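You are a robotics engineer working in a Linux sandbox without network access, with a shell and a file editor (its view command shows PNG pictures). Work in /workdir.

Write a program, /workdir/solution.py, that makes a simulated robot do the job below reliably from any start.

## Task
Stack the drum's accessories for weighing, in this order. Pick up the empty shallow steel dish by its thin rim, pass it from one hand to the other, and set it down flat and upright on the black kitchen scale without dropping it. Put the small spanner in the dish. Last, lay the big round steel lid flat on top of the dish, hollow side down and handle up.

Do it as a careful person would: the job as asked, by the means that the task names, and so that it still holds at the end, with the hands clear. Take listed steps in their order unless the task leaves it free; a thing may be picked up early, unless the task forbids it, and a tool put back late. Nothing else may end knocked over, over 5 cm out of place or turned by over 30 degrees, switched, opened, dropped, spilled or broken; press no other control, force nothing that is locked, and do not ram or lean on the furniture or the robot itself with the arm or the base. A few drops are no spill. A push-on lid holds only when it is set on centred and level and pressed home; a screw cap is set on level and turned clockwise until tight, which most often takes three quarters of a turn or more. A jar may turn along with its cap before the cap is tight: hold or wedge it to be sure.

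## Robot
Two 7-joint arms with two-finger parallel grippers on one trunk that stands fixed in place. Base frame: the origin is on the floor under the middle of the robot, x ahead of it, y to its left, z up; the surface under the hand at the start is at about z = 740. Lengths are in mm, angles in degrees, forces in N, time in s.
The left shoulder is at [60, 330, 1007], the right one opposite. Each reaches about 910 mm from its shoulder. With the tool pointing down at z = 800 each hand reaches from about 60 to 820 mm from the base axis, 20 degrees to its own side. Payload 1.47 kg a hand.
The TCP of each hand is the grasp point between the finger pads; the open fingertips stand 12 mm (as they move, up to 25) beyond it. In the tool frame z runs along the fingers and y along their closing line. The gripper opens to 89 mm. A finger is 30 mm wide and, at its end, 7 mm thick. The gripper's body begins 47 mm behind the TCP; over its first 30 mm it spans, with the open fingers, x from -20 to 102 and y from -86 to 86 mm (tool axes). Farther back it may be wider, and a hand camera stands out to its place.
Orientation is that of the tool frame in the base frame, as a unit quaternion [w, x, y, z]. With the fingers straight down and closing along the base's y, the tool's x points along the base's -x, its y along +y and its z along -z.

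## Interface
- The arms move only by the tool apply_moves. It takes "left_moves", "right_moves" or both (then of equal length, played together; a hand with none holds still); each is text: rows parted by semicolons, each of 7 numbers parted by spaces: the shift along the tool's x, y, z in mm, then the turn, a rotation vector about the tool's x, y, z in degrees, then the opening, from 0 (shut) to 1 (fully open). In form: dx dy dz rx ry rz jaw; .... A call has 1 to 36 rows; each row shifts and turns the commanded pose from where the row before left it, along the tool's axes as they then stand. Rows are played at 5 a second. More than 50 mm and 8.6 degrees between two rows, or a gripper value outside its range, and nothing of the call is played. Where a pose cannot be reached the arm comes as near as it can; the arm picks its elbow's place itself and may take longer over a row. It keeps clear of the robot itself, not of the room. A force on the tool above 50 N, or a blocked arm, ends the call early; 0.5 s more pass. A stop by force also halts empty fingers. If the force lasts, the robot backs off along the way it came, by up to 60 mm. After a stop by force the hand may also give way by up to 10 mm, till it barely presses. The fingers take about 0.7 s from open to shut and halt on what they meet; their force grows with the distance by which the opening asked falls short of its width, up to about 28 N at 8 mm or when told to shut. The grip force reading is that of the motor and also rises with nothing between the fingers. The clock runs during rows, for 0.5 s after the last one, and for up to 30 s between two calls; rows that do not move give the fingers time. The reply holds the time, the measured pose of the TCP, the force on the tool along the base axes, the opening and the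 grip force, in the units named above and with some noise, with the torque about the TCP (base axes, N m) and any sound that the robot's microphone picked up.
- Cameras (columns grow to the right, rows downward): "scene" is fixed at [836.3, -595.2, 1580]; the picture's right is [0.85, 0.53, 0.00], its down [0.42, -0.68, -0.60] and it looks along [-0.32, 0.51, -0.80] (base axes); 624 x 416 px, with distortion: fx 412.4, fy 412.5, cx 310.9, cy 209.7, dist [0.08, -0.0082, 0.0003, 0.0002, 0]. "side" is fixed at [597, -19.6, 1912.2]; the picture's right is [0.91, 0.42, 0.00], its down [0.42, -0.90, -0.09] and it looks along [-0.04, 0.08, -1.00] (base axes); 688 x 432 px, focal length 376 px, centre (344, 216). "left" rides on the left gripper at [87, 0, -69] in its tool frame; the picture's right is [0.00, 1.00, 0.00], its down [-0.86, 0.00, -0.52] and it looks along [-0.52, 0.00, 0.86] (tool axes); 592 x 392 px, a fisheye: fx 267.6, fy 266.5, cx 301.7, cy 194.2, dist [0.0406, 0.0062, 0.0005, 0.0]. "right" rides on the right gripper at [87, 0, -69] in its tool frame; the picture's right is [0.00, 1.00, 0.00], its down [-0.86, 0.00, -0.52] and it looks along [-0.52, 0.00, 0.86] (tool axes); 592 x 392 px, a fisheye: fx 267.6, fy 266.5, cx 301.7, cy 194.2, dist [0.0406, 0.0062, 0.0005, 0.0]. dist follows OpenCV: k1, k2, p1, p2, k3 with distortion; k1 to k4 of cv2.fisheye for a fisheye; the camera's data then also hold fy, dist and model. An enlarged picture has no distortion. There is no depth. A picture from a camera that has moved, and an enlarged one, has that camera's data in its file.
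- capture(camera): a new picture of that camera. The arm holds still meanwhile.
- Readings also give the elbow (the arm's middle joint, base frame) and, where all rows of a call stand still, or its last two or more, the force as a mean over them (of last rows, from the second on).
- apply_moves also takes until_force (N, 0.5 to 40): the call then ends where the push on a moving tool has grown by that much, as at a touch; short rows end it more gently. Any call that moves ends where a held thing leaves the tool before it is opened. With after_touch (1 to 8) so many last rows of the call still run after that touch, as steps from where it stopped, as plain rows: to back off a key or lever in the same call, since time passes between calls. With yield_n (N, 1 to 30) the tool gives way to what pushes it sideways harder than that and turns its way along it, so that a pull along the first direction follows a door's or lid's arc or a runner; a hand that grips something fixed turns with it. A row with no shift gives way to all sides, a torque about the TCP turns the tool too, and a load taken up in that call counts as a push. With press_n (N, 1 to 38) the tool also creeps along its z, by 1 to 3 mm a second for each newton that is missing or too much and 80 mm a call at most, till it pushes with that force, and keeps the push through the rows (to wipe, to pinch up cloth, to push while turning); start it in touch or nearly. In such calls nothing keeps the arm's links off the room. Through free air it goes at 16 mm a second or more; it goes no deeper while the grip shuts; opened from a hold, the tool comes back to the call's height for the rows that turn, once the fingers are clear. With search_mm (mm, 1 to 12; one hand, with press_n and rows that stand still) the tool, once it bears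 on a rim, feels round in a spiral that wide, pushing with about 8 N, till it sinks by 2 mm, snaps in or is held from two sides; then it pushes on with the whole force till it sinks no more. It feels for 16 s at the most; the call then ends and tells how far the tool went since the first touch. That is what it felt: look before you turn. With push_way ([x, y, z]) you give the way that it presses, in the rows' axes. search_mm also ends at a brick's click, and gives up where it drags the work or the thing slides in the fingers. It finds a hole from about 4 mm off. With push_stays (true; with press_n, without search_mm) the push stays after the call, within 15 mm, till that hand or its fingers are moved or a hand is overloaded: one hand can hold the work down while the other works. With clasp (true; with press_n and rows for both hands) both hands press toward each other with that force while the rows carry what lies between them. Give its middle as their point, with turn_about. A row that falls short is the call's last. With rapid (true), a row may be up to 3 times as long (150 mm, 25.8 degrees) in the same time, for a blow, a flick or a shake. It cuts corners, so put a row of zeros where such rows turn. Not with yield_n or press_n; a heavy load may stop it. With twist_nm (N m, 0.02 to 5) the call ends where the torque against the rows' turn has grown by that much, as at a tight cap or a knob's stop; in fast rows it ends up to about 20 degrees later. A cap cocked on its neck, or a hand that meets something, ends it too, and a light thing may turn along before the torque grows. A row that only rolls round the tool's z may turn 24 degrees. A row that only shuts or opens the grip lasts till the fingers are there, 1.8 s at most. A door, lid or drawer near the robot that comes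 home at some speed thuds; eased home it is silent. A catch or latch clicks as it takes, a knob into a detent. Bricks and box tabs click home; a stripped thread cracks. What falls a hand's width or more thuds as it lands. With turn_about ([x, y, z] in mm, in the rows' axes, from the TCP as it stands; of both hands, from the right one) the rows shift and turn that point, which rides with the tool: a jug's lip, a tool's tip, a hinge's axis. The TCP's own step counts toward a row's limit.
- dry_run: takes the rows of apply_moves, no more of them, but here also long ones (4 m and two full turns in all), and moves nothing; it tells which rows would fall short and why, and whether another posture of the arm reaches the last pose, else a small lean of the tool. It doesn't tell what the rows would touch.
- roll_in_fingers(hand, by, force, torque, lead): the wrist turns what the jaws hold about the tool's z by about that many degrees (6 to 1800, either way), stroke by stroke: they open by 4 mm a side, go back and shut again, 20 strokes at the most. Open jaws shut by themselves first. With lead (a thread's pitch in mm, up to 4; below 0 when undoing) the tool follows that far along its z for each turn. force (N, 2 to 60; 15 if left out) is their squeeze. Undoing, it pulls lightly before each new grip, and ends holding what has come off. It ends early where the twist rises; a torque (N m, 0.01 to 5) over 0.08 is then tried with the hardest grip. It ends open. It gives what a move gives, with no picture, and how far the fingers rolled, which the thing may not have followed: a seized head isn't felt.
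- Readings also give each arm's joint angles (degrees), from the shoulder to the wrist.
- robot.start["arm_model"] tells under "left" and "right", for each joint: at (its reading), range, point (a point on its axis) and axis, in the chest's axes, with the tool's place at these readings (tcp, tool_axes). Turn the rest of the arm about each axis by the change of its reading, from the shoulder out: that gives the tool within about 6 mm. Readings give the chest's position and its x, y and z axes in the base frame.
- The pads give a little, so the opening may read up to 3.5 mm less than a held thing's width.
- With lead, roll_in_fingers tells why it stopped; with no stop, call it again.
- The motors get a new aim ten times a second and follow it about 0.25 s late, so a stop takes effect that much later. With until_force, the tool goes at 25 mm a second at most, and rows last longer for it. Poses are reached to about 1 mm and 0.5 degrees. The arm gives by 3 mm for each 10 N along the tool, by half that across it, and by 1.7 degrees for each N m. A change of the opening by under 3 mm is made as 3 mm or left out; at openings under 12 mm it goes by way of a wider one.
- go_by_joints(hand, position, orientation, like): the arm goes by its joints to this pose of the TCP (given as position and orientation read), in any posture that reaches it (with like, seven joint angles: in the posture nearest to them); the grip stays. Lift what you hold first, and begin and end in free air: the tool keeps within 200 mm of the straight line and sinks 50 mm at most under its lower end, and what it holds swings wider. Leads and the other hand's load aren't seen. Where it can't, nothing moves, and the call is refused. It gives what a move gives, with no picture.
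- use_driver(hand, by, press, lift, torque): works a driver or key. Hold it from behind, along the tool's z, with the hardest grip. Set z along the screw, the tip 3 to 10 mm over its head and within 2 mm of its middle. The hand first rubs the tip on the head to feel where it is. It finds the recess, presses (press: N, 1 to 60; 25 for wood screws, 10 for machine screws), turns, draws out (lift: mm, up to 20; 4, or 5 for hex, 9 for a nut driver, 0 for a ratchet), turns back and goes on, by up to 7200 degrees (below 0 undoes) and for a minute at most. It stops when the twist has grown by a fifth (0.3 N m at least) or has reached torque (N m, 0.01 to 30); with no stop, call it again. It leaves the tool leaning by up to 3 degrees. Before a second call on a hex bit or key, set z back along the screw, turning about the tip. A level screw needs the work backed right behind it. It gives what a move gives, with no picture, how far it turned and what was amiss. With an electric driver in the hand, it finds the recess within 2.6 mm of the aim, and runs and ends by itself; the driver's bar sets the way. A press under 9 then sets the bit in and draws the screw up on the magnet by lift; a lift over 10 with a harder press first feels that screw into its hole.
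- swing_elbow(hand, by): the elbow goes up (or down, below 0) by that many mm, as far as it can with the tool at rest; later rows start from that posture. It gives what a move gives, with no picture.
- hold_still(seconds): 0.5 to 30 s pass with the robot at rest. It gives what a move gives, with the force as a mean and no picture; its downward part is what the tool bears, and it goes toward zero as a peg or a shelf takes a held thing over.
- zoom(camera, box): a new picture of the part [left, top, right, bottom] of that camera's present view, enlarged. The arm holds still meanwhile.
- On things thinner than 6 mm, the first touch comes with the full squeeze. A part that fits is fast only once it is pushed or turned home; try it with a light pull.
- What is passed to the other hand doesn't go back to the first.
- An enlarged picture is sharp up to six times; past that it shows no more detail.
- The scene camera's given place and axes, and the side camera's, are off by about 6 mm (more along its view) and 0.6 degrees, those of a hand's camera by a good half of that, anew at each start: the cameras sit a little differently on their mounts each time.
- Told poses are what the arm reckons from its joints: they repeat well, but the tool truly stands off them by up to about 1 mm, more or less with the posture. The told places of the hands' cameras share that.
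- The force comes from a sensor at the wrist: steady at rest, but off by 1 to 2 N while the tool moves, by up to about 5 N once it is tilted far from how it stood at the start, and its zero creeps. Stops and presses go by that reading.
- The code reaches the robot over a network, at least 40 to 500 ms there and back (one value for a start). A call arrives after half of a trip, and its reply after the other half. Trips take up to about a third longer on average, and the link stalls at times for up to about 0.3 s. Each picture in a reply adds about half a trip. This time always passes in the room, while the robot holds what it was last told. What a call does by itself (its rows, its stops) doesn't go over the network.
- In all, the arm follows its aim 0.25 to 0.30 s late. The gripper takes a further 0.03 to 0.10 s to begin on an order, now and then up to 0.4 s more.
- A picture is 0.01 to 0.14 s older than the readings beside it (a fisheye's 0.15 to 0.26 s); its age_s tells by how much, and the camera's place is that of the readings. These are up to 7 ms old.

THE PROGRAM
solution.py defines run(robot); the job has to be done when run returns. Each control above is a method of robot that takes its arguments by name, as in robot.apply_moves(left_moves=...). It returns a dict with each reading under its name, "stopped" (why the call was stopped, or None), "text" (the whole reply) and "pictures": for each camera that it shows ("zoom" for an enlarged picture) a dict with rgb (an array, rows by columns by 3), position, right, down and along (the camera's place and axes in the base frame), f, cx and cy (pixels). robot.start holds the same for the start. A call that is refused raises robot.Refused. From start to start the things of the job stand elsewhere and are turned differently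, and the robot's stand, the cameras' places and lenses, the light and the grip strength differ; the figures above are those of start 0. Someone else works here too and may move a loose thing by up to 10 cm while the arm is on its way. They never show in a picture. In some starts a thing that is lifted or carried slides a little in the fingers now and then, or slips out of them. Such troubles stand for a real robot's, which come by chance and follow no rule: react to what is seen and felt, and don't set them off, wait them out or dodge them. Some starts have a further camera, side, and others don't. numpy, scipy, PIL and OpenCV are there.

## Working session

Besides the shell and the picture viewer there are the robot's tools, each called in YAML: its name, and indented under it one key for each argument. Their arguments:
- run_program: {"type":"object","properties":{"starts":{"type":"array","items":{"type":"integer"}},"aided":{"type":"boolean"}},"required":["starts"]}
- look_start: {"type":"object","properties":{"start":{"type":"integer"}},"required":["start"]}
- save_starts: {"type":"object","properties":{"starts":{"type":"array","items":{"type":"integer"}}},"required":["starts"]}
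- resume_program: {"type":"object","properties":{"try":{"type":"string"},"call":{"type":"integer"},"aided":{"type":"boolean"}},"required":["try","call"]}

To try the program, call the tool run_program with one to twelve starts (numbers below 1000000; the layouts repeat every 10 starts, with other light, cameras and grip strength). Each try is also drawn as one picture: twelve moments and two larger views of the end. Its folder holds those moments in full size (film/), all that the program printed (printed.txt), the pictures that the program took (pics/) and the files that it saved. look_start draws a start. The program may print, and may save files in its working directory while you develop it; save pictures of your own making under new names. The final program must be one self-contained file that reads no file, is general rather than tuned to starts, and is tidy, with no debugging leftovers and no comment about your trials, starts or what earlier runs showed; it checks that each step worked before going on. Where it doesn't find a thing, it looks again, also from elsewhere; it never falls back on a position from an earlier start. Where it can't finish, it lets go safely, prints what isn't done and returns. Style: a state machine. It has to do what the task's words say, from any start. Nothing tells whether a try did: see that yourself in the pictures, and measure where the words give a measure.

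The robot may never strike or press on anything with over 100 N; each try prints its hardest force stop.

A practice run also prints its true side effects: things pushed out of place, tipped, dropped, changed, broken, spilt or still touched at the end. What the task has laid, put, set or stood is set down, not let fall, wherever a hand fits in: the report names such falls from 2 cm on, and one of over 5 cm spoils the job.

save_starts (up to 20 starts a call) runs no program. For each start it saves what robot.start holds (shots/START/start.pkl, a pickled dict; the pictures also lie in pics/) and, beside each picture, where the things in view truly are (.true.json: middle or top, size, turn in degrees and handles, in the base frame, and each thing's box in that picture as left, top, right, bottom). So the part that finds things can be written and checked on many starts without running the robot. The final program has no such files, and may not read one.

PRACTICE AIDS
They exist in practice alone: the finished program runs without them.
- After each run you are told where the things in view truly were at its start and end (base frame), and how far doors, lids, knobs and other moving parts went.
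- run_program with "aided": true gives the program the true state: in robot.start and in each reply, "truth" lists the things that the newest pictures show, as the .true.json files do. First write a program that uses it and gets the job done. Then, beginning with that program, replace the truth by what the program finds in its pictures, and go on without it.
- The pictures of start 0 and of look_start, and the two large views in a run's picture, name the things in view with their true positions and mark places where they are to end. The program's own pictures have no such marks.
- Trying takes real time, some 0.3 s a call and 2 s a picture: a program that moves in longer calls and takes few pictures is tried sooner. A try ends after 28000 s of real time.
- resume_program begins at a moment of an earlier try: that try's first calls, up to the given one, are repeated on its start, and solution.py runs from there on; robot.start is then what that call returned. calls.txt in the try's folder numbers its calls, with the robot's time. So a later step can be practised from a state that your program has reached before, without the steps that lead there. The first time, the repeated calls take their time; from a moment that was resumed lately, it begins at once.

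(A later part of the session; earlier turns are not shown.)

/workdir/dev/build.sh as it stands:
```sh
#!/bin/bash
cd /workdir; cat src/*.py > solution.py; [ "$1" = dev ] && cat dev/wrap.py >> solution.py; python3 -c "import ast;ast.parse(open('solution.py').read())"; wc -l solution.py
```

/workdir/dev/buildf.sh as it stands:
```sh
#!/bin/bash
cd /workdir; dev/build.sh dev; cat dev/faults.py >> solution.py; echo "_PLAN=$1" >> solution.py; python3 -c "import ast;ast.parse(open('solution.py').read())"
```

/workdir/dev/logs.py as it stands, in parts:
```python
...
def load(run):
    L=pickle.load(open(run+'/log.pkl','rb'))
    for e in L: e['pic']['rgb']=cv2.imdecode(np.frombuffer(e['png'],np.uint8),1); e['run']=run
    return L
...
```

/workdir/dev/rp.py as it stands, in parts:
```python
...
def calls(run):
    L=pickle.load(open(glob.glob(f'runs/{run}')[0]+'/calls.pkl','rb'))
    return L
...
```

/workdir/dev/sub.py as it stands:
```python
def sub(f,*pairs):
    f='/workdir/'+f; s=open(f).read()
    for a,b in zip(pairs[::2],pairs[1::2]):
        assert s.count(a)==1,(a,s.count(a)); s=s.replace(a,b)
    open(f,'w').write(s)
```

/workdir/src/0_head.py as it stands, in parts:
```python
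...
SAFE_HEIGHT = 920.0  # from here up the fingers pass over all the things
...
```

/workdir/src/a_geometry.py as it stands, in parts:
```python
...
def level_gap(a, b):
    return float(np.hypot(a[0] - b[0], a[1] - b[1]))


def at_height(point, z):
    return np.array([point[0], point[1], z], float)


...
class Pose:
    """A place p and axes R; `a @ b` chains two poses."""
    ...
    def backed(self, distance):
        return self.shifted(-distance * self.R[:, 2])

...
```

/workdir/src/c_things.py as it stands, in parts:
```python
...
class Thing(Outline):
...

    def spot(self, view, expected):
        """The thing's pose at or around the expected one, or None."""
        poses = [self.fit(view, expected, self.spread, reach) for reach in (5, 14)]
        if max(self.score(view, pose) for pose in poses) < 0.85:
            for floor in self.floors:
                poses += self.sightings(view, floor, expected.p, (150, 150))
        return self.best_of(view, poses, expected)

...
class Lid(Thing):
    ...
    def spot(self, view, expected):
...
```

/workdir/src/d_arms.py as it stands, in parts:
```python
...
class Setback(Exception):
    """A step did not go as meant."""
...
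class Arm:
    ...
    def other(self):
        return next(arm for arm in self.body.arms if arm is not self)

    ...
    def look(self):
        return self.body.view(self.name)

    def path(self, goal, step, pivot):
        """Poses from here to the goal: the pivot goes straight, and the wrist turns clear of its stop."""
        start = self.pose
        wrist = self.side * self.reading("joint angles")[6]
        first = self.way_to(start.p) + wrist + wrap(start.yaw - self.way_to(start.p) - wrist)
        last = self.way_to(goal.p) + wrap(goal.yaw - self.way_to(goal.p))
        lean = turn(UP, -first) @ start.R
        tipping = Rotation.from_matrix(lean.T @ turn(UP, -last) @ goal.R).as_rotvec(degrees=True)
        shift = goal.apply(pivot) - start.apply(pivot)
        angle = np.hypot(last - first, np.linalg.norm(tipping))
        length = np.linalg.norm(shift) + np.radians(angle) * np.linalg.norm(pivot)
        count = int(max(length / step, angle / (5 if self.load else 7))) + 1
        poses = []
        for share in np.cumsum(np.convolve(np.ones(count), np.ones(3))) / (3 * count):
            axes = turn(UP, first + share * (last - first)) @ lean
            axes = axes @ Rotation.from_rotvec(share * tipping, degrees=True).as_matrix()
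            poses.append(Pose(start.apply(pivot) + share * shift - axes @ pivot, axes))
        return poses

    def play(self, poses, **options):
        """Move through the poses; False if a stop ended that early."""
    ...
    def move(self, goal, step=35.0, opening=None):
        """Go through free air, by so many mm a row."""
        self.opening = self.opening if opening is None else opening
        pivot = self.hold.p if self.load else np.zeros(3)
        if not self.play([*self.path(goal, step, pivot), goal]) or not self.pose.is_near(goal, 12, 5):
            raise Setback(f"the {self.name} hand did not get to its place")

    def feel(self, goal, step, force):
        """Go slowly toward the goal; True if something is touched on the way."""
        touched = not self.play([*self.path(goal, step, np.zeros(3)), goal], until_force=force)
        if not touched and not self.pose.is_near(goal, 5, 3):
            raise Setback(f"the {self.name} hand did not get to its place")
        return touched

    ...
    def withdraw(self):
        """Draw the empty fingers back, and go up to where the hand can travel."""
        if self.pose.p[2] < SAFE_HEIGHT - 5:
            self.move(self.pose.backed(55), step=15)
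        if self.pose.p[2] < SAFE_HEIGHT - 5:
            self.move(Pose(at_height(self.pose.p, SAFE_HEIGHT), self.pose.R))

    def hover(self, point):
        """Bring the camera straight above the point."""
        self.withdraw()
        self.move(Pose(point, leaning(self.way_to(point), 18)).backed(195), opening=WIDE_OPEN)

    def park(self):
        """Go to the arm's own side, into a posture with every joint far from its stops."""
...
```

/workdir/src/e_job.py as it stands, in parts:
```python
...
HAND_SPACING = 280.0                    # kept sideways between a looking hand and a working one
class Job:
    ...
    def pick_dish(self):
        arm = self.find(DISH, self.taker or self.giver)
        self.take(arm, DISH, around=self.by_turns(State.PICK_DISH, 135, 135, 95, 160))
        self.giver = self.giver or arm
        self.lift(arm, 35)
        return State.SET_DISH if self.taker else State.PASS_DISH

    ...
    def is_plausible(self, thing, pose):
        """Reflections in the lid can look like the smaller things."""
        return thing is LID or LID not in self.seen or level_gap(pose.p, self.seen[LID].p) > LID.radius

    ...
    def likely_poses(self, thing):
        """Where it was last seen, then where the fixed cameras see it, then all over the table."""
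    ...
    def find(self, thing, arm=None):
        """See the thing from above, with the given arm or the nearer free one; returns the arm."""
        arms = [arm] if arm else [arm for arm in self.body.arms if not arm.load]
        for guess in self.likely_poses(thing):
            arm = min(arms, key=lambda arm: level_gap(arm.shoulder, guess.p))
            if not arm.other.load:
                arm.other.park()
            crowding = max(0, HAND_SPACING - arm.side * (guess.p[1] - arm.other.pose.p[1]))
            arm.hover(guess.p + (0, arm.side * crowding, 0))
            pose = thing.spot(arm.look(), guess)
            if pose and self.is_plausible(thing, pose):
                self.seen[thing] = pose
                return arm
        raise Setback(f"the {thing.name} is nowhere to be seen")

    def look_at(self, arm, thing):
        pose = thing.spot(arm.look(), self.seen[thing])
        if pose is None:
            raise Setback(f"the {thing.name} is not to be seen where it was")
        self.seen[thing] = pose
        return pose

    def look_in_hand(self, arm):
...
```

```bash
cd /workdir && sed -n '/TEST/,$p' runs/012_start23/trace.txt | grep -v "park\|set_fingers left" | sed 's/ q \[.*//' | cut -c1-170 | head -62; echo ------; sed -n '/TEST/,$p' runs/012_start21/trace.txt | grep -v "park\|set_fingers left" | sed 's/ q \[.*//' | cut -c1-170 | head -42
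```

```text
[64 143s] TEST left the spanner
[65 148s] SETBACK the spanner slipped out of the right hand
[67 152s]    set_fingers right  [604.4 -47.4 841.4] off 0.0/0.0 w 28.0 F [0.2, 0.0, -0.9]
[68 154s]    move right  [593.6 -52.7 895.5] off 1.0/0.2 w 28.0 F [0.3, 0.2, -0.8]
[69 155s]    move right  [593.6 -52.2 920. ] off 0.5/0.0 w 28.0 F [0.1, -0.2, -0.6]
[71 161s]    move right  [553.  -71.5 986.8] off 1.4/0.2 w 88.8 F [0.3, 0.0, -0.6]
[72 161s]    spot dish score 0.91 at [606.6 -45.  801.7] yaw 44 tilt 1.8 change 0.2 ERR [-1.4 -1.   1.7] 0.0 truetilt 0
[73 163s]    move right  [552.9 -72.7 957. ] off 0.4/0.3 w 88.8 F [0.3, 0.1, -0.3]
[74 163s]    in_dish 0.43
[75 167s]    move right  [ 491.4 -130.6  957.5] off 0.6/0.5 w 88.8 F [0.0, 0.0, -0.7]
[76 167s]    in_dish 0.47
[77 170s]    move right  [497.1 -28.9 956.5] off 0.8/0.4 w 88.8 F [0.0, 0.2, -0.6]
[78 170s]    in_dish 0.41
[78 170s] -> PICK_SPANNER
[79 174s]    move right  [ 554.2  -73.8 1007.8] off 0.8/0.2 w 88.8 F [0.1, -0.1, -0.7]
[80 174s]    spot spanner score 0.92 at [479.8 -29.6 763.3] yaw 32 tilt 0.1 change 141.2 ERR [ 0.8 -1.6  3.3] 0.2 truetilt 1
[81 180s]    move right  [479.7 -28.1 838.9] off 1.6/0.5 w 23.7 F [0.1, 0.1, -0.5]
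[82 180s]    spot spanner score 0.85 at [480.  -28.4 762.5] yaw 32 tilt 0.0 change 1.4 ERR [ 1.  -0.4  2.5] -0.3 truetilt 1
[83 185s]    move right  [480.2 -28.8 830.4] off 0.5/0.4 w 23.7 F [0.6, -0.2, -0.4]
[84 188s]    feel right False [480.  -28.6 789.2] off 0.6/0.4 w 23.7 F [-0.1, 0.0, -0.6]
[85 190s]    feel right True [480.1 -28.9 783.7] off 13.1/0.4 w 23.7 F [0.1, -0.3, -0.4]
[86 190s]    spot spanner score 0.87 at [480.1 -27.8 761.9] yaw 32 tilt 0.6 change 0.9 ERR [1.1 0.2 1.9] -0.1 truetilt 1
[87 192s]    set_fingers right  [480.1 -28.8 783.7] off 0.0/0.0 w 13.6 F [0.3, 0.1, -0.2]
[88 194s]    set_fingers right  [480.  -28.8 785. ] off 0.0/0.0 w 8.0 F [-1.1, -0.8, 2.9]
[89 195s]    ! apply_moves ['stopped in row 1 (right hand): the held thing left the tool; the commanded pose is now the measured one']
[89 195s] SETBACK the spanner slipped out of the right hand
[91 198s]    set_fingers right  [480.5 -28.  786.6] off 0.0/0.0 w 28.0 F [0.6, 0.6, 1.4]
[92 200s]    move right  [480.3 -28.2 841.2] off 0.5/0.1 w 28.0 F [0.4, -0.2, -0.8]
[93 202s]    move right  [479.9 -28.5 919.5] off 0.7/0.0 w 28.0 F [0.5, -0.1, -0.6]
[95 206s]    move right  [431.2 -62.1 945.9] off 1.7/0.6 w 88.8 F [0.3, -0.5, -0.8]
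[96 206s]    spot spanner score 0.87 at [490.9 -44.5 763.5] yaw 32 tilt 0.7 change 20.0 ERR [-0.1 -1.5  2.5] 0.1 truetilt 0
[97 209s]    move right  [508.3 -33.9 839.5] off 0.5/0.2 w 23.7 F [0.0, -0.2, -0.5]
[98 209s]    spot spanner score 0.75 at [475.  -55.3 744. ] yaw 30 tilt 0.1 change 27.4 ERR [-16.  -12.3 -17. ] -1.7 truetilt 0
[99 214s]    move right  [491.6 -45.5 820.1] off 0.7/0.4 w 23.7 F [0.9, 0.2, -0.4]
[100 214s]    spot spanner score 0.75 at [473.6 -54.9 743. ] yaw 31 tilt 0.0 change 1.8 ERR [-17.4 -11.9 -18. ] -1.4 truetilt 0
[101 219s]    move right  [491.  -44.4 811.2] off 0.4/0.5 w 23.7 F [0.4, 0.0, -0.5]
[102 221s]    feel right True [491.7 -44.6 783.8] off 14.8/0.3 w 23.7 F [0.2, 0.0, -0.7]
[102 221s] SETBACK the fingers met something
[104 224s]    set_fingers right  [490.8 -44.3 783.7] off 0.0/0.0 w 27.5 F [0.4, -0.2, -0.7]
[105 226s]    move right  [491.  -44.5 838.7] off 0.1/0.0 w 27.5 F [0.6, -0.3, -0.8]
[106 228s]    move right  [490.4 -44.2 920.2] off 0.7/0.4 w 27.5 F [0.3, -0.1, -1.0]
[108 233s]    move right  [422.5 -87.6 928.9] off 1.2/0.4 w 88.3 F [0.2, -0.2, -0.7]
[109 233s]    spot spanner score 0.87 at [491.1 -44.3 763.2] yaw 32 tilt 0.1 change 28.8 ERR [ 0.1 -1.3  2.2] -0.0 truetilt 0
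[110 238s]    move right  [474.4 -54.6 839.2] off 0.4/0.4 w 24.3 F [0.3, -0.1, -0.7]
[111 238s]    spot spanner score 0.80 at [491.5 -44.  762.2] yaw 32 tilt 0.1 change 1.1 ERR [ 0.5 -1.   1.2] 0.2 truetilt 0
[112 243s]    move right  [474.6 -55.  830.7] off 0.6/0.3 w 24.3 F [0.5, 0.1, -0.2]
[113 246s]    feel right False [473.7 -54.5 787.7] off 1.0/0.6 w 24.3 F [0.5, -0.3, -0.4]
[114 249s]    feel right True [474.3 -54.3 783.6] off 13.4/0.5 w 24.3 F [0.5, -0.4, -0.3]
[115 249s]    spot spanner score 0.77 at [475.1 -54.2 746.2] yaw 32 tilt 0.4 change 25.1 ERR [-15.9 -11.2 -13.8] -0.4 truetilt 0
[115 249s] SETBACK the spanner has moved
[117 254s]    set_fingers right  [474.3 -54.3 783.6] off 0.0/0.0 w 28.5 F [0.6, -0.2, -0.2]
[118 257s]    move right  [474.6 -55.  838.9] off 0.4/0.0 w 28.5 F [0.4, -0.1, -0.6]
[119 259s]    move right  [474.4 -54.5 919.8] off 0.6/0.0 w 28.5 F [0.7, 0.2, -0.6]
[121 265s]    move right  [425.9 -88.2 930.7] off 1.6/0.2 w 88.8 F [0.8, -0.1, -0.8]
[122 265s]    spot spanner score 0.86 at [490.9 -44.7 763.1] yaw 32 tilt 0.1 change 25.0 ERR [-0.1 -1.7  2.1] -0.0 truetilt 0
[123 270s]    move right  [491.2 -45.3 839.5] off 0.8/0.2 w 24.0 F [0.6, -0.4, -0.5]
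[124 270s]    spot spanner score 0.76 at [478.6 -52.9 745.7] yaw 31 tilt 0.3 change 22.9 ERR [-12.4  -9.9 -15.3] -1.5 truetilt 0
[125 275s]    move right  [478.5 -52.3 822. ] off 0.7/0.3 w 24.0 F [0.4, 0.0, -0.6]
[126 275s]    spot spanner score 0.78 at [478.3 -52.9 745.6] yaw 31 tilt 0.6 change 0.3 ERR [-12.7  -9.9 -15.4] -1.2 truetilt 0
[127 280s]    move right  [478.2 -53.  813.5] off 0.2/0.2 w 24.0 F [0.6, -0.3, -0.6]
[128 282s]    feel right True [478.8 -53.2 783.7] off 12.1/0.2 w 24.0 F [0.4, -0.5, -0.4]
[128 282s] SETBACK the fingers met something
------
[22 62s] TEST left the dish
[23 64s] SETBACK the dish slipped out of the right hand
[25 67s]    set_fingers right  [ 707.1 -110.4  850.3] off 0.0/0.0 w 27.9 F [0.1, -0.5, 0.0]
[26 70s]    move right  [ 707.5 -129.8  902.2] off 0.6/0.0 w 27.9 F [0.1, -0.3, -0.4]
[27 71s]    move right  [ 707.3 -129.5  919.8] off 0.4/0.1 w 27.9 F [0.0, -0.5, -0.5]
[29 78s]    move right  [ 651.7  -63.9 1037.2] off 1.0/0.4 w 88.4 F [0.4, -0.4, -0.4]
[30 78s]    spot dish score 0.87 at [ 689.7 -147.2  797.7] yaw 0 tilt 19.3 change 121.3 ERR [-1.3 -5.2  2.7] 0.0 truetilt 20
[31 82s]    move right  [ 626.7 -221.5  821.3] off 1.1/0.5 w 35.6 F [0.4, -0.4, -0.3]
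[32 82s]    spot dish score 0.84 at [ 689.3 -147.6  793.7] yaw 0 tilt 20.8 change 4.1 ERR [-1.7 -5.6 -1.3] 0.0 truetilt 20
[33 85s]    move right  [ 629.4 -218.   808.2] off 0.5/0.6 w 35.6 F [0.3, -0.2, -0.1]
[34 89s]    feel right True [ 638.9 -194.4  776.7] off 1.6/0.2 w 35.6 F [0.4, -0.3, 0.2]
[34 89s] SETBACK the fingers met something
[36 91s]    set_fingers right  [ 639.  -194.6  776.7] off 0.0/0.0 w 35.6 F [0.4, -0.2, 0.0]
[37 94s]    move right  [ 626.2 -225.6  820.5] off 0.2/0.0 w 35.6 F [0.6, -0.1, -0.5]
[38 96s]    move right  [ 626.  -225.5  920.1] off 0.2/0.1 w 35.6 F [0.2, -0.2, -0.3]
[40 101s]    move right  [ 631.7 -165.   978.5] off 0.9/0.4 w 88.8 F [0.4, -0.2, 0.0]
[41 101s]    spot dish score 0.89 at [ 689.4 -148.7  795.9] yaw 0 tilt 19.6 change 2.5 ERR [-1.6 -6.7  0.9] 0.0 truetilt 20
[42 104s]    move right  [ 682.8 -246.1  809.5] off 1.2/0.5 w 36.0 F [0.1, -0.3, -0.2]
[43 104s]    spot dish score 0.86 at [ 689.7 -148.7  793.7] yaw 0 tilt 20.6 change 2.2 ERR [-1.3 -6.7 -1.3] 0.0 truetilt 20
[44 107s]    move right  [ 681.8 -242.9  800. ] off 1.1/0.2 w 36.0 F [0.1, -0.5, -0.2]
[45 110s]    feel right True [ 683.9 -219.4  775.2] off 8.7/0.2 w 35.6 F [-0.1, -0.1, 0.5]
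[45 110s] SETBACK the fingers met something
[47 112s]    set_fingers right  [ 684.  -219.7  775.2] off 0.0/0.0 w 35.6 F [0.1, 0.1, 0.3]
[48 115s]    move right  [ 682.2 -255.7  816.7] off 0.6/0.0 w 36.0 F [0.1, 0.0, -0.3]
[49 117s]    move right  [ 682.  -255.8  920.1] off 0.2/0.0 w 36.0 F [-0.2, -0.1, -0.1]
[51 122s]    move right  [ 631.2 -164.5  978.3] off 1.4/0.2 w 88.4 F [0.6, -0.3, -0.2]
[52 122s]    spot dish score 0.89 at [ 689.4 -148.9  795.8] yaw 0 tilt 19.6 change 2.1 ERR [-1.6 -6.9  0.8] 0.0 truetilt 20
[53 127s]    move right  [ 606.5 -193.4  829.6] off 0.5/0.3 w 35.6 F [0.6, -0.1, -0.2]
[54 127s]    spot dish score 0.87 at [ 689.3 -146.9  793.4] yaw 0 tilt 20.7 change 3.1 ERR [-1.7 -4.9 -1.6] 0.0 truetilt 20
[55 130s]    move right  [ 609.2 -187.4  819.6] off 0.7/0.3 w 35.6 F [0.5, -0.2, -0.1]
[56 133s]    feel right False [ 622.7 -169.5  783.1] off 0.9/0.2 w 35.6 F [0.8, 0.2, 0.0]
[57 133s]    spot dish score 0.85 at [ 689.8 -146.5  792.9] yaw 0 tilt 20.9 change 0.9 ERR [-1.2 -4.5 -2.1] 0.0 truetilt 20
[58 136s]    set_fingers right  [ 622.7 -169.6  783.3] off 0.0/0.0 w 9.6 F [0.6, -0.1, -0.1]
[59 137s]    set_fingers right  [ 622.8 -169.7  783.5] off 0.0/0.0 w 3.6 F [1.5, -0.4, 1.0]
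[60 140s]    move right  [ 622.2 -169.2  818.2] off 0.8/0.1 w 3.6 F [0.6, -0.1, -3.0]
[61 140s]    held dish score 0.83 at [ 689.2 -145.8  826. ] yaw 0 tilt 20.6 change 1.5 hold [ -0.2 -66.7  25.5] ERR [-0.8 -4.8 -2. ] 0.0 truetilt 20
[61 140s] -> PASS_DISH
[62 146s]    move right  [ 706.  -111.3  840.4] off 0.7/0.3 w 3.6 F [0.6, -0.1, -2.8]
[63 146s]    held dish score 0.74 at [707.2 -40.5 840.2] yaw 69 tilt 0.3 change 0.7 hold [ -0.3 -66.   25.5] ERR [-1.8  0.5 -1.8] 0.0 truetilt 0
[64 152s]    move left  [706.2  64.4 933.9] off 0.9/0.4 w 88.8 F [-0.4, 0.6, 1.6]
[65 154s]    move left  [707.7  47.6 885.9] off 0.8/0.5 w 36.4 F [-0.7, 0.6, 1.6]
[66 154s]    spot dish score 0.83 at [709.4 -40.5 842.8] yaw 69 tilt 0.9 change 3.4 ERR [0.4 1.5 0.8] 0.0 truetilt 0
```

```bash
cd /workdir && python3 - <<'E'
import re,glob
for d in sorted(glob.glob('runs/01[01]_*')):
    L=open(d+'/trace.txt').read().split('\n')
    i=[k for k,l in enumerate(L) if 'held spanner' in l]
    def g(l): 
        m=re.search(r'\[\s*[-\d.]+\s+[-\d.]+\s+([\d.]+)\s*\] off .* w ([\d.]+) F \[.*?, .*?, (.*?)\]',l); return f'z {m[1]} w {m[2]} F {m[3]}'
    print(d[-3:],g(L[i[0]-5]),'|',g(L[i[0]-2]),'|',g(L[i[0]-1]),'|',g(L[i[1]-1]))
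E
python3 dev/rp.py 3 0.75 012/23:86,98,115:SPANNER
```

```text
100 z 766. w 23.4 F 0.5 | z 766. w 8.8 F 0.3 | z 797.8 w 8.8 F -0.4 | z 840.2 w 8.8 F -1.2
101 z 765. w 24.4 F 0.0 | z 765.2 w 8.8 F -0.4 | z 797.4 w 8.8 F -1.0 | z 834.7 w 8.8 F -0.8
102 z 765.3 w 24.4 F 0.5 | z 765.3 w 9.3 F 0.2 | z 796.9 w 9.3 F -0.1 | z 834.1 w 9.3 F -0.4
103 z 764.9 w 24.9 F 0.3 | z 765. w 9.3 F 0.8 | z 796.5 w 9.3 F -0.5 | z 834. w 9.3 F -0.3
104 z 764.8 w 24.3 F 0.7 | z 764.8 w 8.8 F 0.0 | z 797. w 8.8 F -0.5 | z 837.1 w 8.8 F -0.5
105 z 765.2 w 23.5 F -0.1 | z 765.3 w 9.2 F -0.1 | z 797.6 w 9.2 F -0.2 | z 834.2 w 9.2 F -0.6
106 z 765.7 w 24.7 F 0.2 | z 765.7 w 9.1 F 0.2 | z 797.5 w 9.1 F 0.1 | z 837.3 w 9.1 F -0.2
107 z 765.4 w 24.1 F 0.6 | z 765.4 w 8.6 F 0.2 | z 797.7 w 8.6 F -0.3 | z 837.5 w 8.6 F 0.2
108 z 764.2 w 23.8 F 0.3 | z 764.3 w 9.0 F 0.5 | z 796.7 w 9.0 F -0.3 | z 836.2 w 9.0 F -0.1
109 z 765.4 w 24.1 F 0.1 | z 765.5 w 8.8 F -0.3 | z 797. w 8.8 F -0.5 | z 833.4 w 9.1 F -0.6
110 z 765. w 23.7 F 0.1 | z 765. w 8.9 F 0.2 | z 797. w 8.9 F -0.5 | z 836.3 w 8.9 F -0.3
111 z 765.4 w 23.6 F 0.3 | z 765.4 w 9.2 F 0.7 | z 797.1 w 9.2 F -0.3 | z 833.8 w 9.2 F 0.2
200 z 765.2 w 23.6 F 0.8 | z 765.2 w 9.2 F 0.8 | z 797.1 w 9.2 F 0.0 | z 837.2 w 9.2 F 0.2
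211 z 765.2 w 23.8 F 0.3 | z 765.3 w 9.2 F 0.1 | z 796.9 w 9.2 F -0.3 | z 834.2 w 9.2 F 0.2
222 z 765.9 w 23.6 F 0.5 | z 765.9 w 8.7 F 0.6 | z 798.4 w 8.7 F 0.0 | z 835. w 8.7 F -0.1
233 z 765.3 w 24.3 F 0.3 | z 765.3 w 9.1 F 0.1 | z 797.4 w 9.1 F -0.4 | z 834.3 w 9.1 F -0.1
244 z 765.2 w 24.4 F 0.2 | z 765.3 w 9.1 F 0.5 | z 796.6 w 9.1 F -0.8 | z 837.1 w 9.1 F -0.4
255 z 765.1 w 24.5 F 0.4 | z 765.1 w 8.8 F 0.2 | z 797.5 w 8.8 F -0.4 | z 834.6 w 8.8 F -0.4
266 z 764.6 w 24.4 F 0.2 | z 764.6 w 9.2 F 0.0 | z 796.4 w 9.2 F -0.3 | z 836.2 w 9.2 F -0.5
277 z 765. w 23.6 F 0.0 | z 765. w 8.8 F -0.4 | z 797.1 w 8.8 F -0.7 | z 836. w 8.8 F -0.6
288 z 765.2 w 23.7 F 0.2 | z 765.1 w 9.2 F -0.1 | z 797.1 w 9.2 F -0.4 | z 835.5 w 9.2 F -0.7
299 z 766.1 w 23.6 F 0.5 | z 766.1 w 9.2 F 0.4 | z 797.9 w 9.2 F -0.2 | z 835.6 w 9.2 F -0.2
301 z 764.9 w 23.5 F 0.5 | z 765.1 w 8.9 F -0.1 | z 797.1 w 8.9 F 0.0 | z 833.8 w 8.9 F -0.2
312 z 765.9 w 24.5 F 0.6 | z 765.9 w 9.2 F 0.3 | z 797.8 w 9.2 F -0.1 | z 835.9 w 9.2 F -0.1
```

View /workdir/dev/m.png

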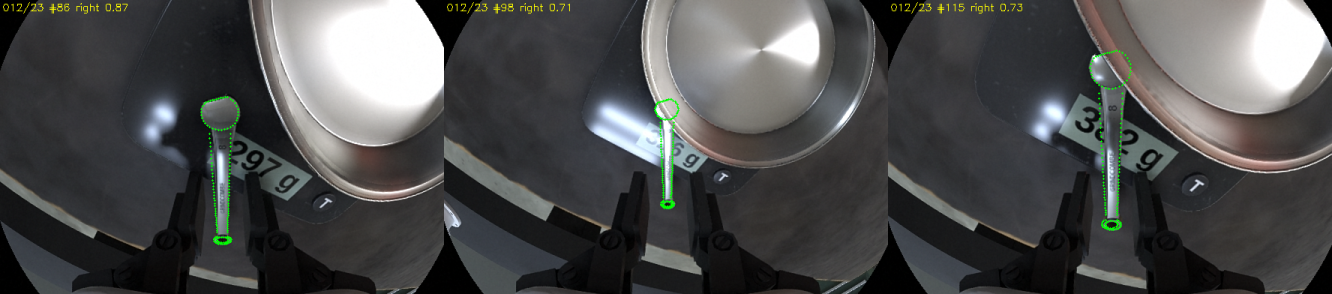

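```bash
cd /workdir && python3 - <<'E'
exec(open('dev/sub.py').read())
sub('src/c_things.py',
'''    def spot(self, view, expected):
        """The thing's pose at or around the expected one, or None."""
''','''    def spot(self, view, expected, floors):
        """The thing's pose at the expected one, or around there on one of the floors, or None."""
''',
'''            for floor in self.floors:
''','''            for floor in floors:
''',
'''    def spot(self, view, expected):
        pose = super().spot(view, expected)
''','''    def spot(self, view, expected, floors):
        pose = super().spot(view, expected, floors)
''')
sub('src/e_job.py',
'''thing.spot(arm.look(), guess)''','''thing.spot(arm.look(), guess, thing.floors)''',
'''    def look_at(self, arm, thing):
        pose = thing.spot(arm.look(), self.seen[thing])
''','''    def look_at(self, arm, thing):
        """See the thing again from where the hand is; it may have been pushed aside meanwhile."""
        last = self.seen[thing]
        pose = thing.spot(arm.look(), last, [last.p[2] - thing.height])
''',
'135, 135, 95, 160','135, 135, 160, 95')
E
grep -n "\.spot(" dev/*.py | head
dev/buildf.sh "{0:'_leave(SPANNER,4,.3)',3:'_leave(SPANNER,4,.15)',7:'_leave(SPANNER,4,.35)',4:'_leave(SPANNER,4,.6)',1:'_leave(LID,4,.45)',9:'_never(LID)'}"
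```

```text
1105 solution.py
```

run_program:
  starts: [30,23,37,34,31,39]
  aided: true

```text
start 30: the program ran to its end; ended at 260 s after 136 calls; force stops 0; side effects: none; picture: runs/013_start30/film.png
truly, at the start (base frame, mm): steel parts dish middle [619.0, -304.0, 761.0], turned -60.0 degrees; kitchen scale pan top [708.0, 10.0, 758.0], turned -90.0 degrees; spanner middle [542.0, 94.0, 743.0], turned 80.0 degrees; drum lid middle [569.0, 398.0, 772.0], turned -120.0 degrees; kitchen scale tare button middle [604.0, -45.0, 759.0], slid to -0.0 (shut 0.0, open 2.0); kitchen scale middle [690.0, 10.0, 749.0], turned -90.0 degrees
truly, at the end (base frame, mm): steel parts dish middle [709.0, 8.0, 779.0], turned -15.0 degrees; kitchen scale pan top [708.0, 10.0, 758.0], turned -90.0 degrees; spanner middle [709.0, 9.0, 775.0], turned 64.0 degrees; drum lid middle [708.0, 6.0, 811.0], turned 153.0 degrees; kitchen scale tare button middle [604.0, -45.0, 759.0], slid to -0.0 (shut 0.0, open 2.0)
truly, parts that move: kitchen scale tare button slides from 0 (shut) to 2 (open) mm: -0 at the start, -0 to -0 on the way, -0 at the end
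TEST _leave(SPANNER,4,.3)
Could not put the spanner in the dish: the spanner slipped out of the left hand.
The dish is on the scale, with the spanner in it and the lid on top.

start 23: the program ran to its end; ended at 827 s after 313 calls; force stops 0; side effects: none; picture: runs/013_start23/film.png
truly, at the start (base frame, mm): steel parts dish middle [441.0, -353.0, 761.0], turned 110.0 degrees; kitchen scale pan top [608.0, -40.0, 758.0], turned -90.0 degrees; spanner middle [378.0, -16.0, 743.0], turned 17.0 degrees; drum lid middle [456.0, 392.0, 772.0], turned 100.0 degrees; kitchen scale tare button middle [504.0, -95.0, 759.0], slid to -0.0 (shut 0.0, open 2.0); kitchen scale middle [590.0, -40.0, 749.0], turned -90.0 degrees; washer middle [808.0, -297.0, 760.0], turned -90.0 degrees
truly, at the end (base frame, mm): steel parts dish middle [607.0, -43.0, 779.0], turned 154.0 degrees; kitchen scale pan top [608.0, -40.0, 758.0], turned -90.0 degrees; spanner middle [428.0, 5.0, 748.0], turned 69.0 degrees; drum lid middle [456.0, 392.0, 772.0], turned 100.0 degrees; kitchen scale tare button middle [504.0, -95.0, 759.0], slid to -0.0 (shut 0.0, open 2.0); washer middle [804.0, -433.0, 760.0], turned -90.0 degrees; washer middle [811.0, -373.0, 760.0], turned -90.0 degrees; kitchen scale middle [590.0, -40.0, 749.0], turned -90.0 degrees; washer middle [808.0, -297.0, 760.0], turned -90.0 degrees; wide washer middle [822.0, -345.0, 766.0], turned -88.0 degrees; sleeve nut middle [822.0, -403.0, 764.0], turned -23.0 degrees; polishing cloth middle [693.0, -632.0, 741.0], its own corners [[604.0, -560.0, 742.0], [621.0, -717.0, 741.0], [778.0, -702.0, 741.0], [761.0, -546.0, 741.0]], 100% lying open; washer middle [830.0, -313.0, 768.0], turned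 -90.0 degrees; washer middle [830.0, -388.0, 760.0], turned 38.0 degrees
truly, parts that move: kitchen scale tare button slides from 0 (shut) to 2 (open) mm: -0 at the start, -0 to -0 on the way, -0 at the end
TEST _leave(SPANNER,4,.15)
Could not put the spanner in the dish: the spanner slipped out of the right hand.
Could not pick up the spanner: the spanner is not to be seen where it was.
Could not pick up the spanner: the spanner is nowhere to be seen.
Could not pick up the spanner: the spanner is nowhere to be seen.
Could not pick up the spanner: the spanner is nowhere to be seen.
Could not pick up the spanner: the spanner is nowhere to be seen.
Could not pick up the spanner: the spanner is nowhere to be seen.
Could not pick up the spanner: the spanner is nowhere to be seen.
Could not pick up the spanner: the spanner is nowhere to be seen.
Could not pick up the spanner: the spanner is nowhere to be seen.
Not done: pick up the spanner; put the spanner in the dish; check the spanner; pick up the lid; lay the lid on the dish; check the lid.

start 37: the program ran to its end; ended at 359 s after 187 calls; force stops 0; side effects: none; picture: runs/013_start37/film.png
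truly, at the start (base frame, mm): steel parts dish middle [484.0, -379.0, 761.0], turned 170.0 degrees; kitchen scale pan top [658.0, -40.0, 758.0], turned -90.0 degrees; spanner middle [563.0, -218.0, 743.0], turned -92.0 degrees; drum lid middle [516.0, 407.0, 772.0], turned -107.0 degrees; kitchen scale tare button middle [554.0, -95.0, 759.0], slid to -0.0 (shut 0.0, open 2.0); kitchen scale middle [640.0, -40.0, 749.0], turned -90.0 degrees
truly, at the end (base frame, mm): steel parts dish middle [651.0, -48.0, 779.0], turned -144.0 degrees; kitchen scale pan top [658.0, -40.0, 758.0], turned -90.0 degrees; spanner middle [652.0, -49.0, 775.0], turned 112.0 degrees; drum lid middle [647.0, -50.0, 811.0], turned 147.0 degrees; kitchen scale tare button middle [554.0, -95.0, 759.0], slid to -0.0 (shut 0.0, open 2.0)
truly, parts that move: kitchen scale tare button slides from 0 (shut) to 2 (open) mm: -0 at the start, -0 to -0 on the way, -0 at the end
TEST _leave(SPANNER,4,.35)
Could not put the spanner in the dish: the spanner slipped out of the right hand.
Could not pick up the spanner: the spanner is not to be seen where it was.
Could not put the spanner in the dish: the spanner did not come to rest at the right height.
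The dish is on the scale, with the spanner in it and the lid on top.

start 34: the program ran to its end; ended at 325 s after 153 calls; force stops 0; side effects: none; picture: runs/013_start34/film.png
truly, at the start (base frame, mm): steel parts dish middle [592.0, -196.0, 761.0], turned 15.0 degrees; kitchen scale pan top [658.0, 10.0, 758.0], turned -90.0 degrees; spanner middle [440.0, -17.0, 743.0], turned 171.0 degrees; drum lid middle [562.0, 394.0, 772.0], turned -40.0 degrees; kitchen scale tare button middle [554.0, -45.0, 759.0], slid to -0.0 (shut 0.0, open 2.0); kitchen scale middle [640.0, 10.0, 749.0], turned -90.0 degrees
truly, at the end (base frame, mm): steel parts dish middle [701.0, 50.0, 779.0], turned 62.0 degrees; kitchen scale pan top [658.0, 10.0, 758.0], turned -90.0 degrees; spanner middle [694.0, 49.0, 775.0], turned -78.0 degrees; drum lid middle [562.0, 394.0, 772.0], turned -40.0 degrees; kitchen scale tare button middle [554.0, -45.0, 759.0], slid to -0.0 (shut 0.0, open 2.0); polishing cloth middle [743.0, -582.0, 741.0], its own corners [[654.0, -510.0, 742.0], [671.0, -667.0, 741.0], [828.0, -652.0, 741.0], [811.0, -496.0, 741.0]], 100% lying open
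truly, parts that move: kitchen scale tare button slides from 0 (shut) to 2 (open) mm: -0 at the start, -0 to -0 on the way, -0 at the end
TEST _leave(SPANNER,4,.6)
Could not put the spanner in the dish: the spanner slipped out of the right hand.
Could not pick up the spanner: the spanner is not to be seen where it was.
Could not pick up the spanner: the spanner is not to be seen where it was.
Could not pick up the spanner: the spanner is not to be seen where it was.
Could not pick up the spanner: the spanner is not to be seen where it was.
Could not pick up the spanner: the spanner is not to be seen where it was.
Could not pick up the spanner: the left hand did not get to its place.
While drawing back, the left hand did not get to its place.
Could not pick up the spanner: the left hand did not get to its place.
While drawing back, the left hand did not get to its place.
Could not pick up the spanner: the left hand did not get to its place.
While drawing back, the left hand did not get to its place.
Could not pick up the spanner: the left hand did not get to its place.
Not done: pick up the spanner; put the spanner in the dish; check the spanner; pick up the lid; lay the lid on the dish; check the lid.

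start 31: the program ran to its end; ended at 326 s after 175 calls; force stops 0; side effects: none; picture: runs/013_start31/film.png
truly, at the start (base frame, mm): steel parts dish middle [608.0, -322.0, 761.0], turned -142.0 degrees; kitchen scale pan top [708.0, -40.0, 758.0], turned -90.0 degrees; spanner middle [442.0, -168.0, 743.0], turned 94.0 degrees; drum lid middle [600.0, 330.0, 772.0], turned -143.0 degrees; kitchen scale tare button middle [604.0, -95.0, 759.0], slid to -0.0 (shut 0.0, open 2.0)
truly, at the end (base frame, mm): steel parts dish middle [709.0, -43.0, 779.0], turned -96.0 degrees; kitchen scale pan top [708.0, -40.0, 758.0], turned -90.0 degrees; spanner middle [710.0, -44.0, 775.0], turned 114.0 degrees; drum lid middle [708.0, -45.0, 811.0], turned 150.0 degrees; kitchen scale tare button middle [604.0, -95.0, 759.0], slid to -0.0 (shut 0.0, open 2.0)
truly, parts that move: kitchen scale tare button slides from 0 (shut) to 2 (open) mm: -0 at the start, -0 to -0 on the way, -0 at the end
TEST _leave(LID,4,.45)
Could not lay the lid on the dish: the lid slipped out of the left hand.
Could not lay the lid on the dish: the dish is nowhere to be seen.
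The dish is on the scale, with the spanner in it and the lid on top.

start 39: the program ran to its end; ended at 718 s after 316 calls; force stops 0; side effects: none; picture: runs/013_start39/film.png
truly, at the start (base frame, mm): steel parts dish middle [574.0, -223.0, 761.0], turned -115.0 degrees; kitchen scale pan top [608.0, 10.0, 758.0], turned -90.0 degrees; spanner middle [429.0, 94.0, 743.0], turned -59.0 degrees; drum lid middle [544.0, 452.0, 772.0], turned 179.0 degrees; kitchen scale tare button middle [504.0, -45.0, 759.0], slid to -0.0 (shut 0.0, open 2.0); kitchen scale middle [590.0, 10.0, 749.0], turned -90.0 degrees
truly, at the end (base frame, mm): steel parts dish middle [610.0, 10.0, 779.0], turned -70.0 degrees; kitchen scale pan top [608.0, 10.0, 758.0], turned -90.0 degrees; spanner middle [612.0, 11.0, 775.0], turned -120.0 degrees; drum lid middle [548.0, 459.0, 772.0], turned 176.0 degrees; kitchen scale tare button middle [504.0, -45.0, 759.0], slid to -0.0 (shut 0.0, open 2.0); polishing cloth middle [693.0, -582.0, 741.0], its own corners [[604.0, -510.0, 742.0], [621.0, -667.0, 741.0], [778.0, -652.0, 741.0], [761.0, -496.0, 741.0]], 100% lying open; washer middle [804.0, -383.0, 760.0], turned -90.0 degrees; washer middle [811.0, -323.0, 760.0], turned -90.0 degrees; sleeve nut middle [822.0, -353.0, 764.0], turned -23.0 degrees; wide washer middle [822.0, -295.0, 766.0], turned -88.0 degrees; washer middle [808.0, -247.0, 760.0], turned -90.0 degrees
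truly, parts that move: kitchen scale tare button slides from 0 (shut) to 2 (open) mm: -0 at the start, -0 to -0 on the way, -0 at the end
TEST _never(LID)
Could not lay the lid on the dish: the lid did not come to rest at the right height.
Could not lay the lid on the dish: the lid did not come to rest at the right height.
Could not lay the lid on the dish: the lid did not come to rest at the right height.
Could not lay the lid on the dish: the lid did not come to rest at the right height.
Could not lay the lid on the dish: the lid did not come to rest at the right height.
Could not lay the lid on the dish: the lid did not come to rest at the right height.
Could not lay the lid on the dish: the lid did not come to rest at the right height.
Could not lay the lid on the dish: the lid did not come to rest at the right height.
Could not lay the lid on the dish: the lid did not come to rest at the right height.
Could not lay the lid on the dish: the lid did not come to rest at the right height.
Not done: lay the lid on the dish; check the lid.
```

```bash
cd /workdir && f(){ sed -n '/TEST/,$p' runs/013_start$1/trace.txt | grep "spot\|held\|SETBACK\|TEST\|in_dish\|   !\|feel.*True" | sed 's/ q \[.*//' | cut -c1-200 | head -$2; echo ---; }; f 23 10; f 37 22; f 34 34; f 31 12
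```

```text
[64 140s] TEST left the spanner
[65 145s] SETBACK the spanner slipped out of the right hand
[72 157s]    spot dish score 0.91 at [605.9 -44.5 801.6] yaw 45 tilt 1.4 change 0.3 ERR [-1.1 -1.5  1.6] 0.0 truetilt 0
[74 159s]    in_dish 0.45
[76 163s]    in_dish 0.46
[78 166s]    in_dish 0.40
[80 170s]    spot spanner score 0.89 at [464.3 -27.  741.4] yaw 40 tilt 0.3 change 163.6 ERR [ -5.7   0.  -16.6] 3.6 truetilt 16
[82 176s]    spot spanner NONE true [428.   5. 749.] tilt 90
[82 176s] SETBACK the spanner is not to be seen where it was
[89 189s]    spot spanner NONE true [428.   5. 749.] tilt 90
---
[64 127s] TEST left the spanner
[65 129s] SETBACK the spanner slipped out of the right hand
[71 140s]    spot dish score 0.83 at [650.1 -44.3 800.7] yaw 0 tilt 1.5 change 0.4 ERR [-3.9 -1.3  0.7] 0.0 truetilt 0
[73 142s]    in_dish 0.45
[75 145s]    in_dish 0.52
[77 148s]    in_dish 0.42
[79 152s]    spot spanner score 0.83 at [ 573.8 -153.2  745.4] yaw -38 tilt 0.0 change 173.9 ERR [-5.2 -2.2 -8.6] 5.3 truetilt 169
[81 158s]    spot spanner NONE true [ 579. -151.  754.] tilt 169
[81 158s] SETBACK the spanner is not to be seen where it was
[88 170s]    spot spanner score 0.88 at [ 575.  -150.1  747.6] yaw -42 tilt 0.0 change 4.0 ERR [-4.   0.9 -6.4] 0.9 truetilt 169
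[90 173s]    spot spanner score 0.76 at [ 566.3 -139.3  749.5] yaw -42 tilt 0.3 change 14.0 ERR [-12.7  11.7  -4.5] 1.4 truetilt 169
[92 177s]    spot spanner score 0.77 at [ 569.  -141.9  751.6] yaw -42 tilt 0.6 change 4.3 ERR [-10.    9.1  -2.4] 1.5 truetilt 169
[95 187s]    feel right True [ 584.3 -155.5  765. ] off 5.6/0.2 w 24.0 F [-0.5, 0.4, 0.9]
[96 187s]    spot spanner score 0.76 at [ 570.6 -143.3  755.9] yaw -41 tilt 1.7 change 4.8 ERR [-8.4  7.7  1.9] 2.0 truetilt 169
[100 193s]    held spanner score 0.68 at [ 582.1 -155.   787.6] yaw -41 tilt 1.7 change 15.9 hold [-2.4  1.4  9.6] ERR [ 2.1 -4.   1.6] 1.0 truetilt 169
[104 204s]    spot dish score 0.86 at [654.2 -45.3 799. ] yaw 0 tilt 0.6 change 4.5 ERR [ 0.2 -2.3 -1. ] 0.0 truetilt 0
[106 206s]    held spanner score 0.68 at [653.8 -44.2 813.9] yaw 116 tilt 12.4 change 1.0 hold [-1.5  1.1  9.6] ERR [-2.2  2.8  1.9] 3.1 truetilt 167
[108 210s]    feel right True [650.5 -45.1 798.4] off 7.8/0.0 w 9.7 F [-0.3, 0.8, 0.4]
[109 212s] SETBACK the spanner did not come to rest at the right height
[112 228s]    feel right True [ 584.4 -155.   765.1] off 62.5/0.0 w 9.7 F [-0.4, 0.1, 0.5]
[120 241s]    spot dish score 0.82 at [648.2 -48.8 801.2] yaw 0 tilt 1.6 change 7.3 ERR [-2.8 -0.8  1.2] 0.0 truetilt 0
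[122 243s]    in_dish 0.44
---
[66 137s] TEST left the spanner
[67 141s] SETBACK the spanner slipped out of the right hand
[73 151s]    spot dish score 0.87 at [657.7  10.2 801.3] yaw 50 tilt 0.5 change 0.7 ERR [0.7 2.2 1.3] 0.0 truetilt 0
[75 153s]    in_dish 0.41
[77 157s]    in_dish 0.42
[79 160s]    in_dish 0.62
[81 164s]    spot spanner score 0.75 at [612.8   7.7 745.6] yaw -104 tilt 0.0 change 120.8 ERR [ -4.2   3.7 -45.4] -2.7 truetilt 17
[83 171s]    spot spanner NONE true [617.   4. 791.] tilt 17
[83 171s] SETBACK the spanner is not to be seen where it was
[90 186s]    spot spanner NONE true [617.   4. 791.] tilt 17
[95 201s]    spot spanner NONE true [617.   4. 791.] tilt 17
[97 207s]    spot spanner score 0.72 at [608.4  18.6 759.2] yaw -107 tilt 0.4 change 161.6 ERR [ -8.6  14.6 -31.8] -6.2 truetilt 17
[99 214s]    spot spanner NONE true [617.   4. 791.] tilt 17
[99 214s] SETBACK the spanner is not to be seen where it was
[106 228s]    spot spanner score 0.66 at [619.3   9.6 743.6] yaw -101 tilt 0.0 change 21.1 ERR [  2.3   5.6 -47.4] 0.3 truetilt 17
[108 234s]    spot spanner NONE true [617.   4. 791.] tilt 17
[108 234s] SETBACK the spanner is not to be seen where it was
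[115 248s]    spot spanner score 0.69 at [617.4  11.5 743. ] yaw -101 tilt 0.1 change 2.8 ERR [  0.4   7.5 -48. ] -0.3 truetilt 17
[117 255s]    spot spanner NONE true [617.   4. 791.] tilt 17
[117 255s] SETBACK the spanner is not to be seen where it was
[124 270s]    spot spanner score 0.69 at [618.3  11.  742.1] yaw -101 tilt 0.1 change 1.3 ERR [  1.3   7.  -48.9] 0.0 truetilt 17
[126 277s]    spot spanner NONE true [617.   4. 791.] tilt 17
[126 277s] SETBACK the spanner is not to be seen where it was
[133 292s]    spot spanner score 0.66 at [617.9  11.5 741.3] yaw -101 tilt 0.1 change 1.0 ERR [  0.9   7.5 -49.7] -0.1 truetilt 17
[135 298s]    spot spanner score 0.64 at [799.8 104.2 740. ] yaw 100 tilt 0.3 change 204.2 ERR [182.8 100.2 -51. ] 19.2 truetilt 17
[136 302s]    ! apply_moves ['left hand out of reach, approached as far as the arm can: row 6 (row 6: the arm is stretched; short by 7.0 mm and 1.0 degrees)']
[136 302s] SETBACK the left hand did not get to its place
[138 305s]    ! apply_moves ['left hand out of reach, approached as far as the arm can: row 4 (row 4: the arm is stretched; short by 14.0 mm and 0.0 degrees)']
[138 305s] SETBACK the left hand did not get to its place
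[140 308s]    ! apply_moves ['left hand out of reach, approached as far as the arm can: row 3 (row 3: the arm is stretched; short by 14.0 mm and 0.0 degrees)']
[140 308s] SETBACK the left hand did not get to its place
[142 310s]    ! apply_moves ['left hand out of reach, approached as far as the arm can: row 3 (row 3: the arm is stretched; short by 8.0 mm and 0.0 degrees)']
[142 310s] SETBACK the left hand did not get to its place
[144 313s]    ! apply_moves ['left hand out of reach, approached as far as the arm can: row 3 (row 3: the arm is stretched; short by 8.0 mm and 0.0 degrees)']
---
[96 187s] TEST left the lid
[97 190s] SETBACK the lid slipped out of the left hand
[103 201s]    spot lid score 0.98 at [674.7  77.8 797. ] yaw 8 tilt 13.7 change 136.7 ERR [ 1.7 -5.2  2.3] -1.2 truetilt 14
[105 204s]    spot lid score 0.98 at [673.2  79.7 795.1] yaw 9 tilt 14.3 change 3.1 ERR [ 0.2 -3.3  0.4] 0.2 truetilt 14
[108 209s]    spot lid score 0.98 at [673.8  79.6 794.6] yaw 8 tilt 14.1 change 0.7 ERR [ 0.8 -3.4 -0.1] -0.7 truetilt 14
[112 214s]    held lid score 0.96 at [673.4  80.2 826.5] yaw 5 tilt 14.1 change 0.4 hold [-10.7  -0.3  42.5] ERR [ 0.4 -2.8 -0.2] -4.0 truetilt 14
[116 223s]    spot dish NONE true [709. -43. 800.] tilt 0
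[120 226s]    spot dish NONE true [709. -43. 800.] tilt 0
[122 230s]    spot dish NONE true [709. -43. 800.] tilt 0
[124 233s]    spot dish NONE true [709. -43. 800.] tilt 0
[126 236s]    spot dish NONE true [709. -43. 800.] tilt 0
[128 238s]    spot dish NONE true [709. -43. 800.] tilt 0
---
```

```bash
cd /workdir && python3 - <<'E'
import pickle,numpy as np
L=pickle.load(open('runs/013_start34/calls.pkl','rb'))
for i,(n,kw,r) in enumerate(L):
    if i>=133 and isinstance(r,dict):
        t=[x['centre'] for x in r.get('truth',[]) if x['name']=='steel parts dish']
        if t or i<138: print(i,n,r['left_position'],t)
E
python3 - <<'E'
exec(open('/workdir/dev/sub.py').read())
sub('src/d_arms.py',
'''    def path(self, goal, step, pivot):''','''    def path(self, goal, step, pivot=np.zeros(3)):''',
'''self.path(goal, step, np.zeros(3))''','''self.path(goal, step)''',
'''        """Draw the empty fingers back, and go up to where the hand can travel."""
        if self.pose.p[2] < SAFE_HEIGHT - 5:
            self.move(self.pose.backed(55), step=15)
        if self.pose.p[2] < SAFE_HEIGHT - 5:
            self.move(Pose(at_height(self.pose.p, SAFE_HEIGHT), self.pose.R))
''','''        """Draw the empty fingers back, and go up and a little homeward to where the hand can travel."""
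        if self.pose.p[2] < SAFE_HEIGHT - 5:
            self.play(self.path(self.pose.backed(60), step=15))
        if self.pose.p[2] < SAFE_HEIGHT - 5:
            self.move(Pose(at_height(0.88 * self.pose.p + 0.12 * self.rest.p, SAFE_HEIGHT), self.pose.R))
''')
sub('src/e_job.py',
'''        for guess in self.likely_poses(thing):
            arm = min(arms, key=lambda arm: level_gap(arm.shoulder, guess.p))
            if not arm.other.load:
                arm.other.park()
            crowding = max(0, HAND_SPACING - arm.side * (guess.p[1] - arm.other.pose.p[1]))
            arm.hover(guess.p + (0, arm.side * crowding, 0))
            pose = thing.spot(arm.look(), guess, thing.floors)
            if pose and self.is_plausible(thing, pose):
                self.seen[thing] = pose
                return arm
        raise Setback(f"the {thing.name} is nowhere to be seen")
''','''        for guess in self.likely_poses(thing):
            arm, pose = self.look_from_above(arms, thing, guess)
            if pose and level_gap(pose.p, guess.p) > 50:
                arm, pose = self.look_from_above(arms, thing, pose)
            if pose:
                self.seen[thing] = pose
                return arm
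        raise Setback(f"the {thing.name} is nowhere to be seen")

    def look_from_above(self, arms, thing, guess):
        """The arm that looked, and the thing's pose if it was seen around the guess."""
        arm = min(arms, key=lambda arm: level_gap(arm.shoulder, guess.p))
        if not arm.other.load:
            arm.other.park()
        crowding = max(0, HAND_SPACING - arm.side * (guess.p[1] - arm.other.pose.p[1]))
        arm.hover(guess.p + (0, arm.side * crowding, 0))
        pose = thing.spot(arm.look(), guess, thing.floors)
        return arm, pose if pose and self.is_plausible(thing, pose) else None
''',
'''        """See the thing again from where the hand is; it may have been pushed aside meanwhile."""
        last = self.seen[thing]
        pose = thing.spot(arm.look(), last, [last.p[2] - thing.height])
        if pose is None:
            raise Setback(f"the {thing.name} is not to be seen where it was")
        self.seen[thing] = pose
        return pose
''','''        """See the thing again from close by, and make sure that it is still about where it was."""
        last = self.seen[thing]
        pose = thing.spot(arm.look(), last, [last.p[2] - thing.height])
        self.seen[thing] = pose or last
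        if pose is None or level_gap(pose.p, last.p) > 25:
            raise Setback(f"the {thing.name} is not where it was")
        return pose
''')
E
grep -n "def take" -A24 src/e_job.py
```

```text
238:    def take(self, arm, thing, **options):
239-        """Put the fingers round the thing, looking before and after, and shut them."""
240-        grip = thing.grip(self.seen[thing], arm, **options)
241-        for _ in range(4):
242-            arm.move(grip.backed(50), opening=thing.opening)
243-            before, grip = grip, thing.grip(self.look_at(arm, thing), arm, **options)
244-            if grip.is_near(before, 7, 5):
245-                break
246-        arm.move(grip.backed(42))
247-        if arm.feel(grip, step=5, force=4):
248-            raise Setback("the fingers met something")
249-        if thing is SPANNER and not arm.feel(grip.backed(-18), step=0.8, force=2):
250-            raise Setback("nothing was felt under the spanner")
251-        now = thing.grip(self.look_at(arm, thing), arm, **options)
252-        if level_gap(now.p, grip.p) > 9 or abs(wrap(now.yaw - grip.yaw, 180)) > 6:
253-            raise Setback(f"the {thing.name} has moved")
254-        arm.set_fingers(thing.widths[1])
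255-        arm.set_fingers(0)
256-        if not arm.fits(thing):
257-            raise Setback(f"the fingers did not shut on the {thing.name}")
258-        arm.load, arm.hold, arm.origin = thing, arm.pose.inverse() @ self.seen[thing], arm.pose
259-
260-    def lift(self, arm, height):
261-        arm.move(arm.pose.shifted(height * UP), step=8)
262-        self.look_in_hand(arm)Traceback (most recent call last):
  File "<stdin>", line 6, in <module>
KeyError: 'left_position'
```

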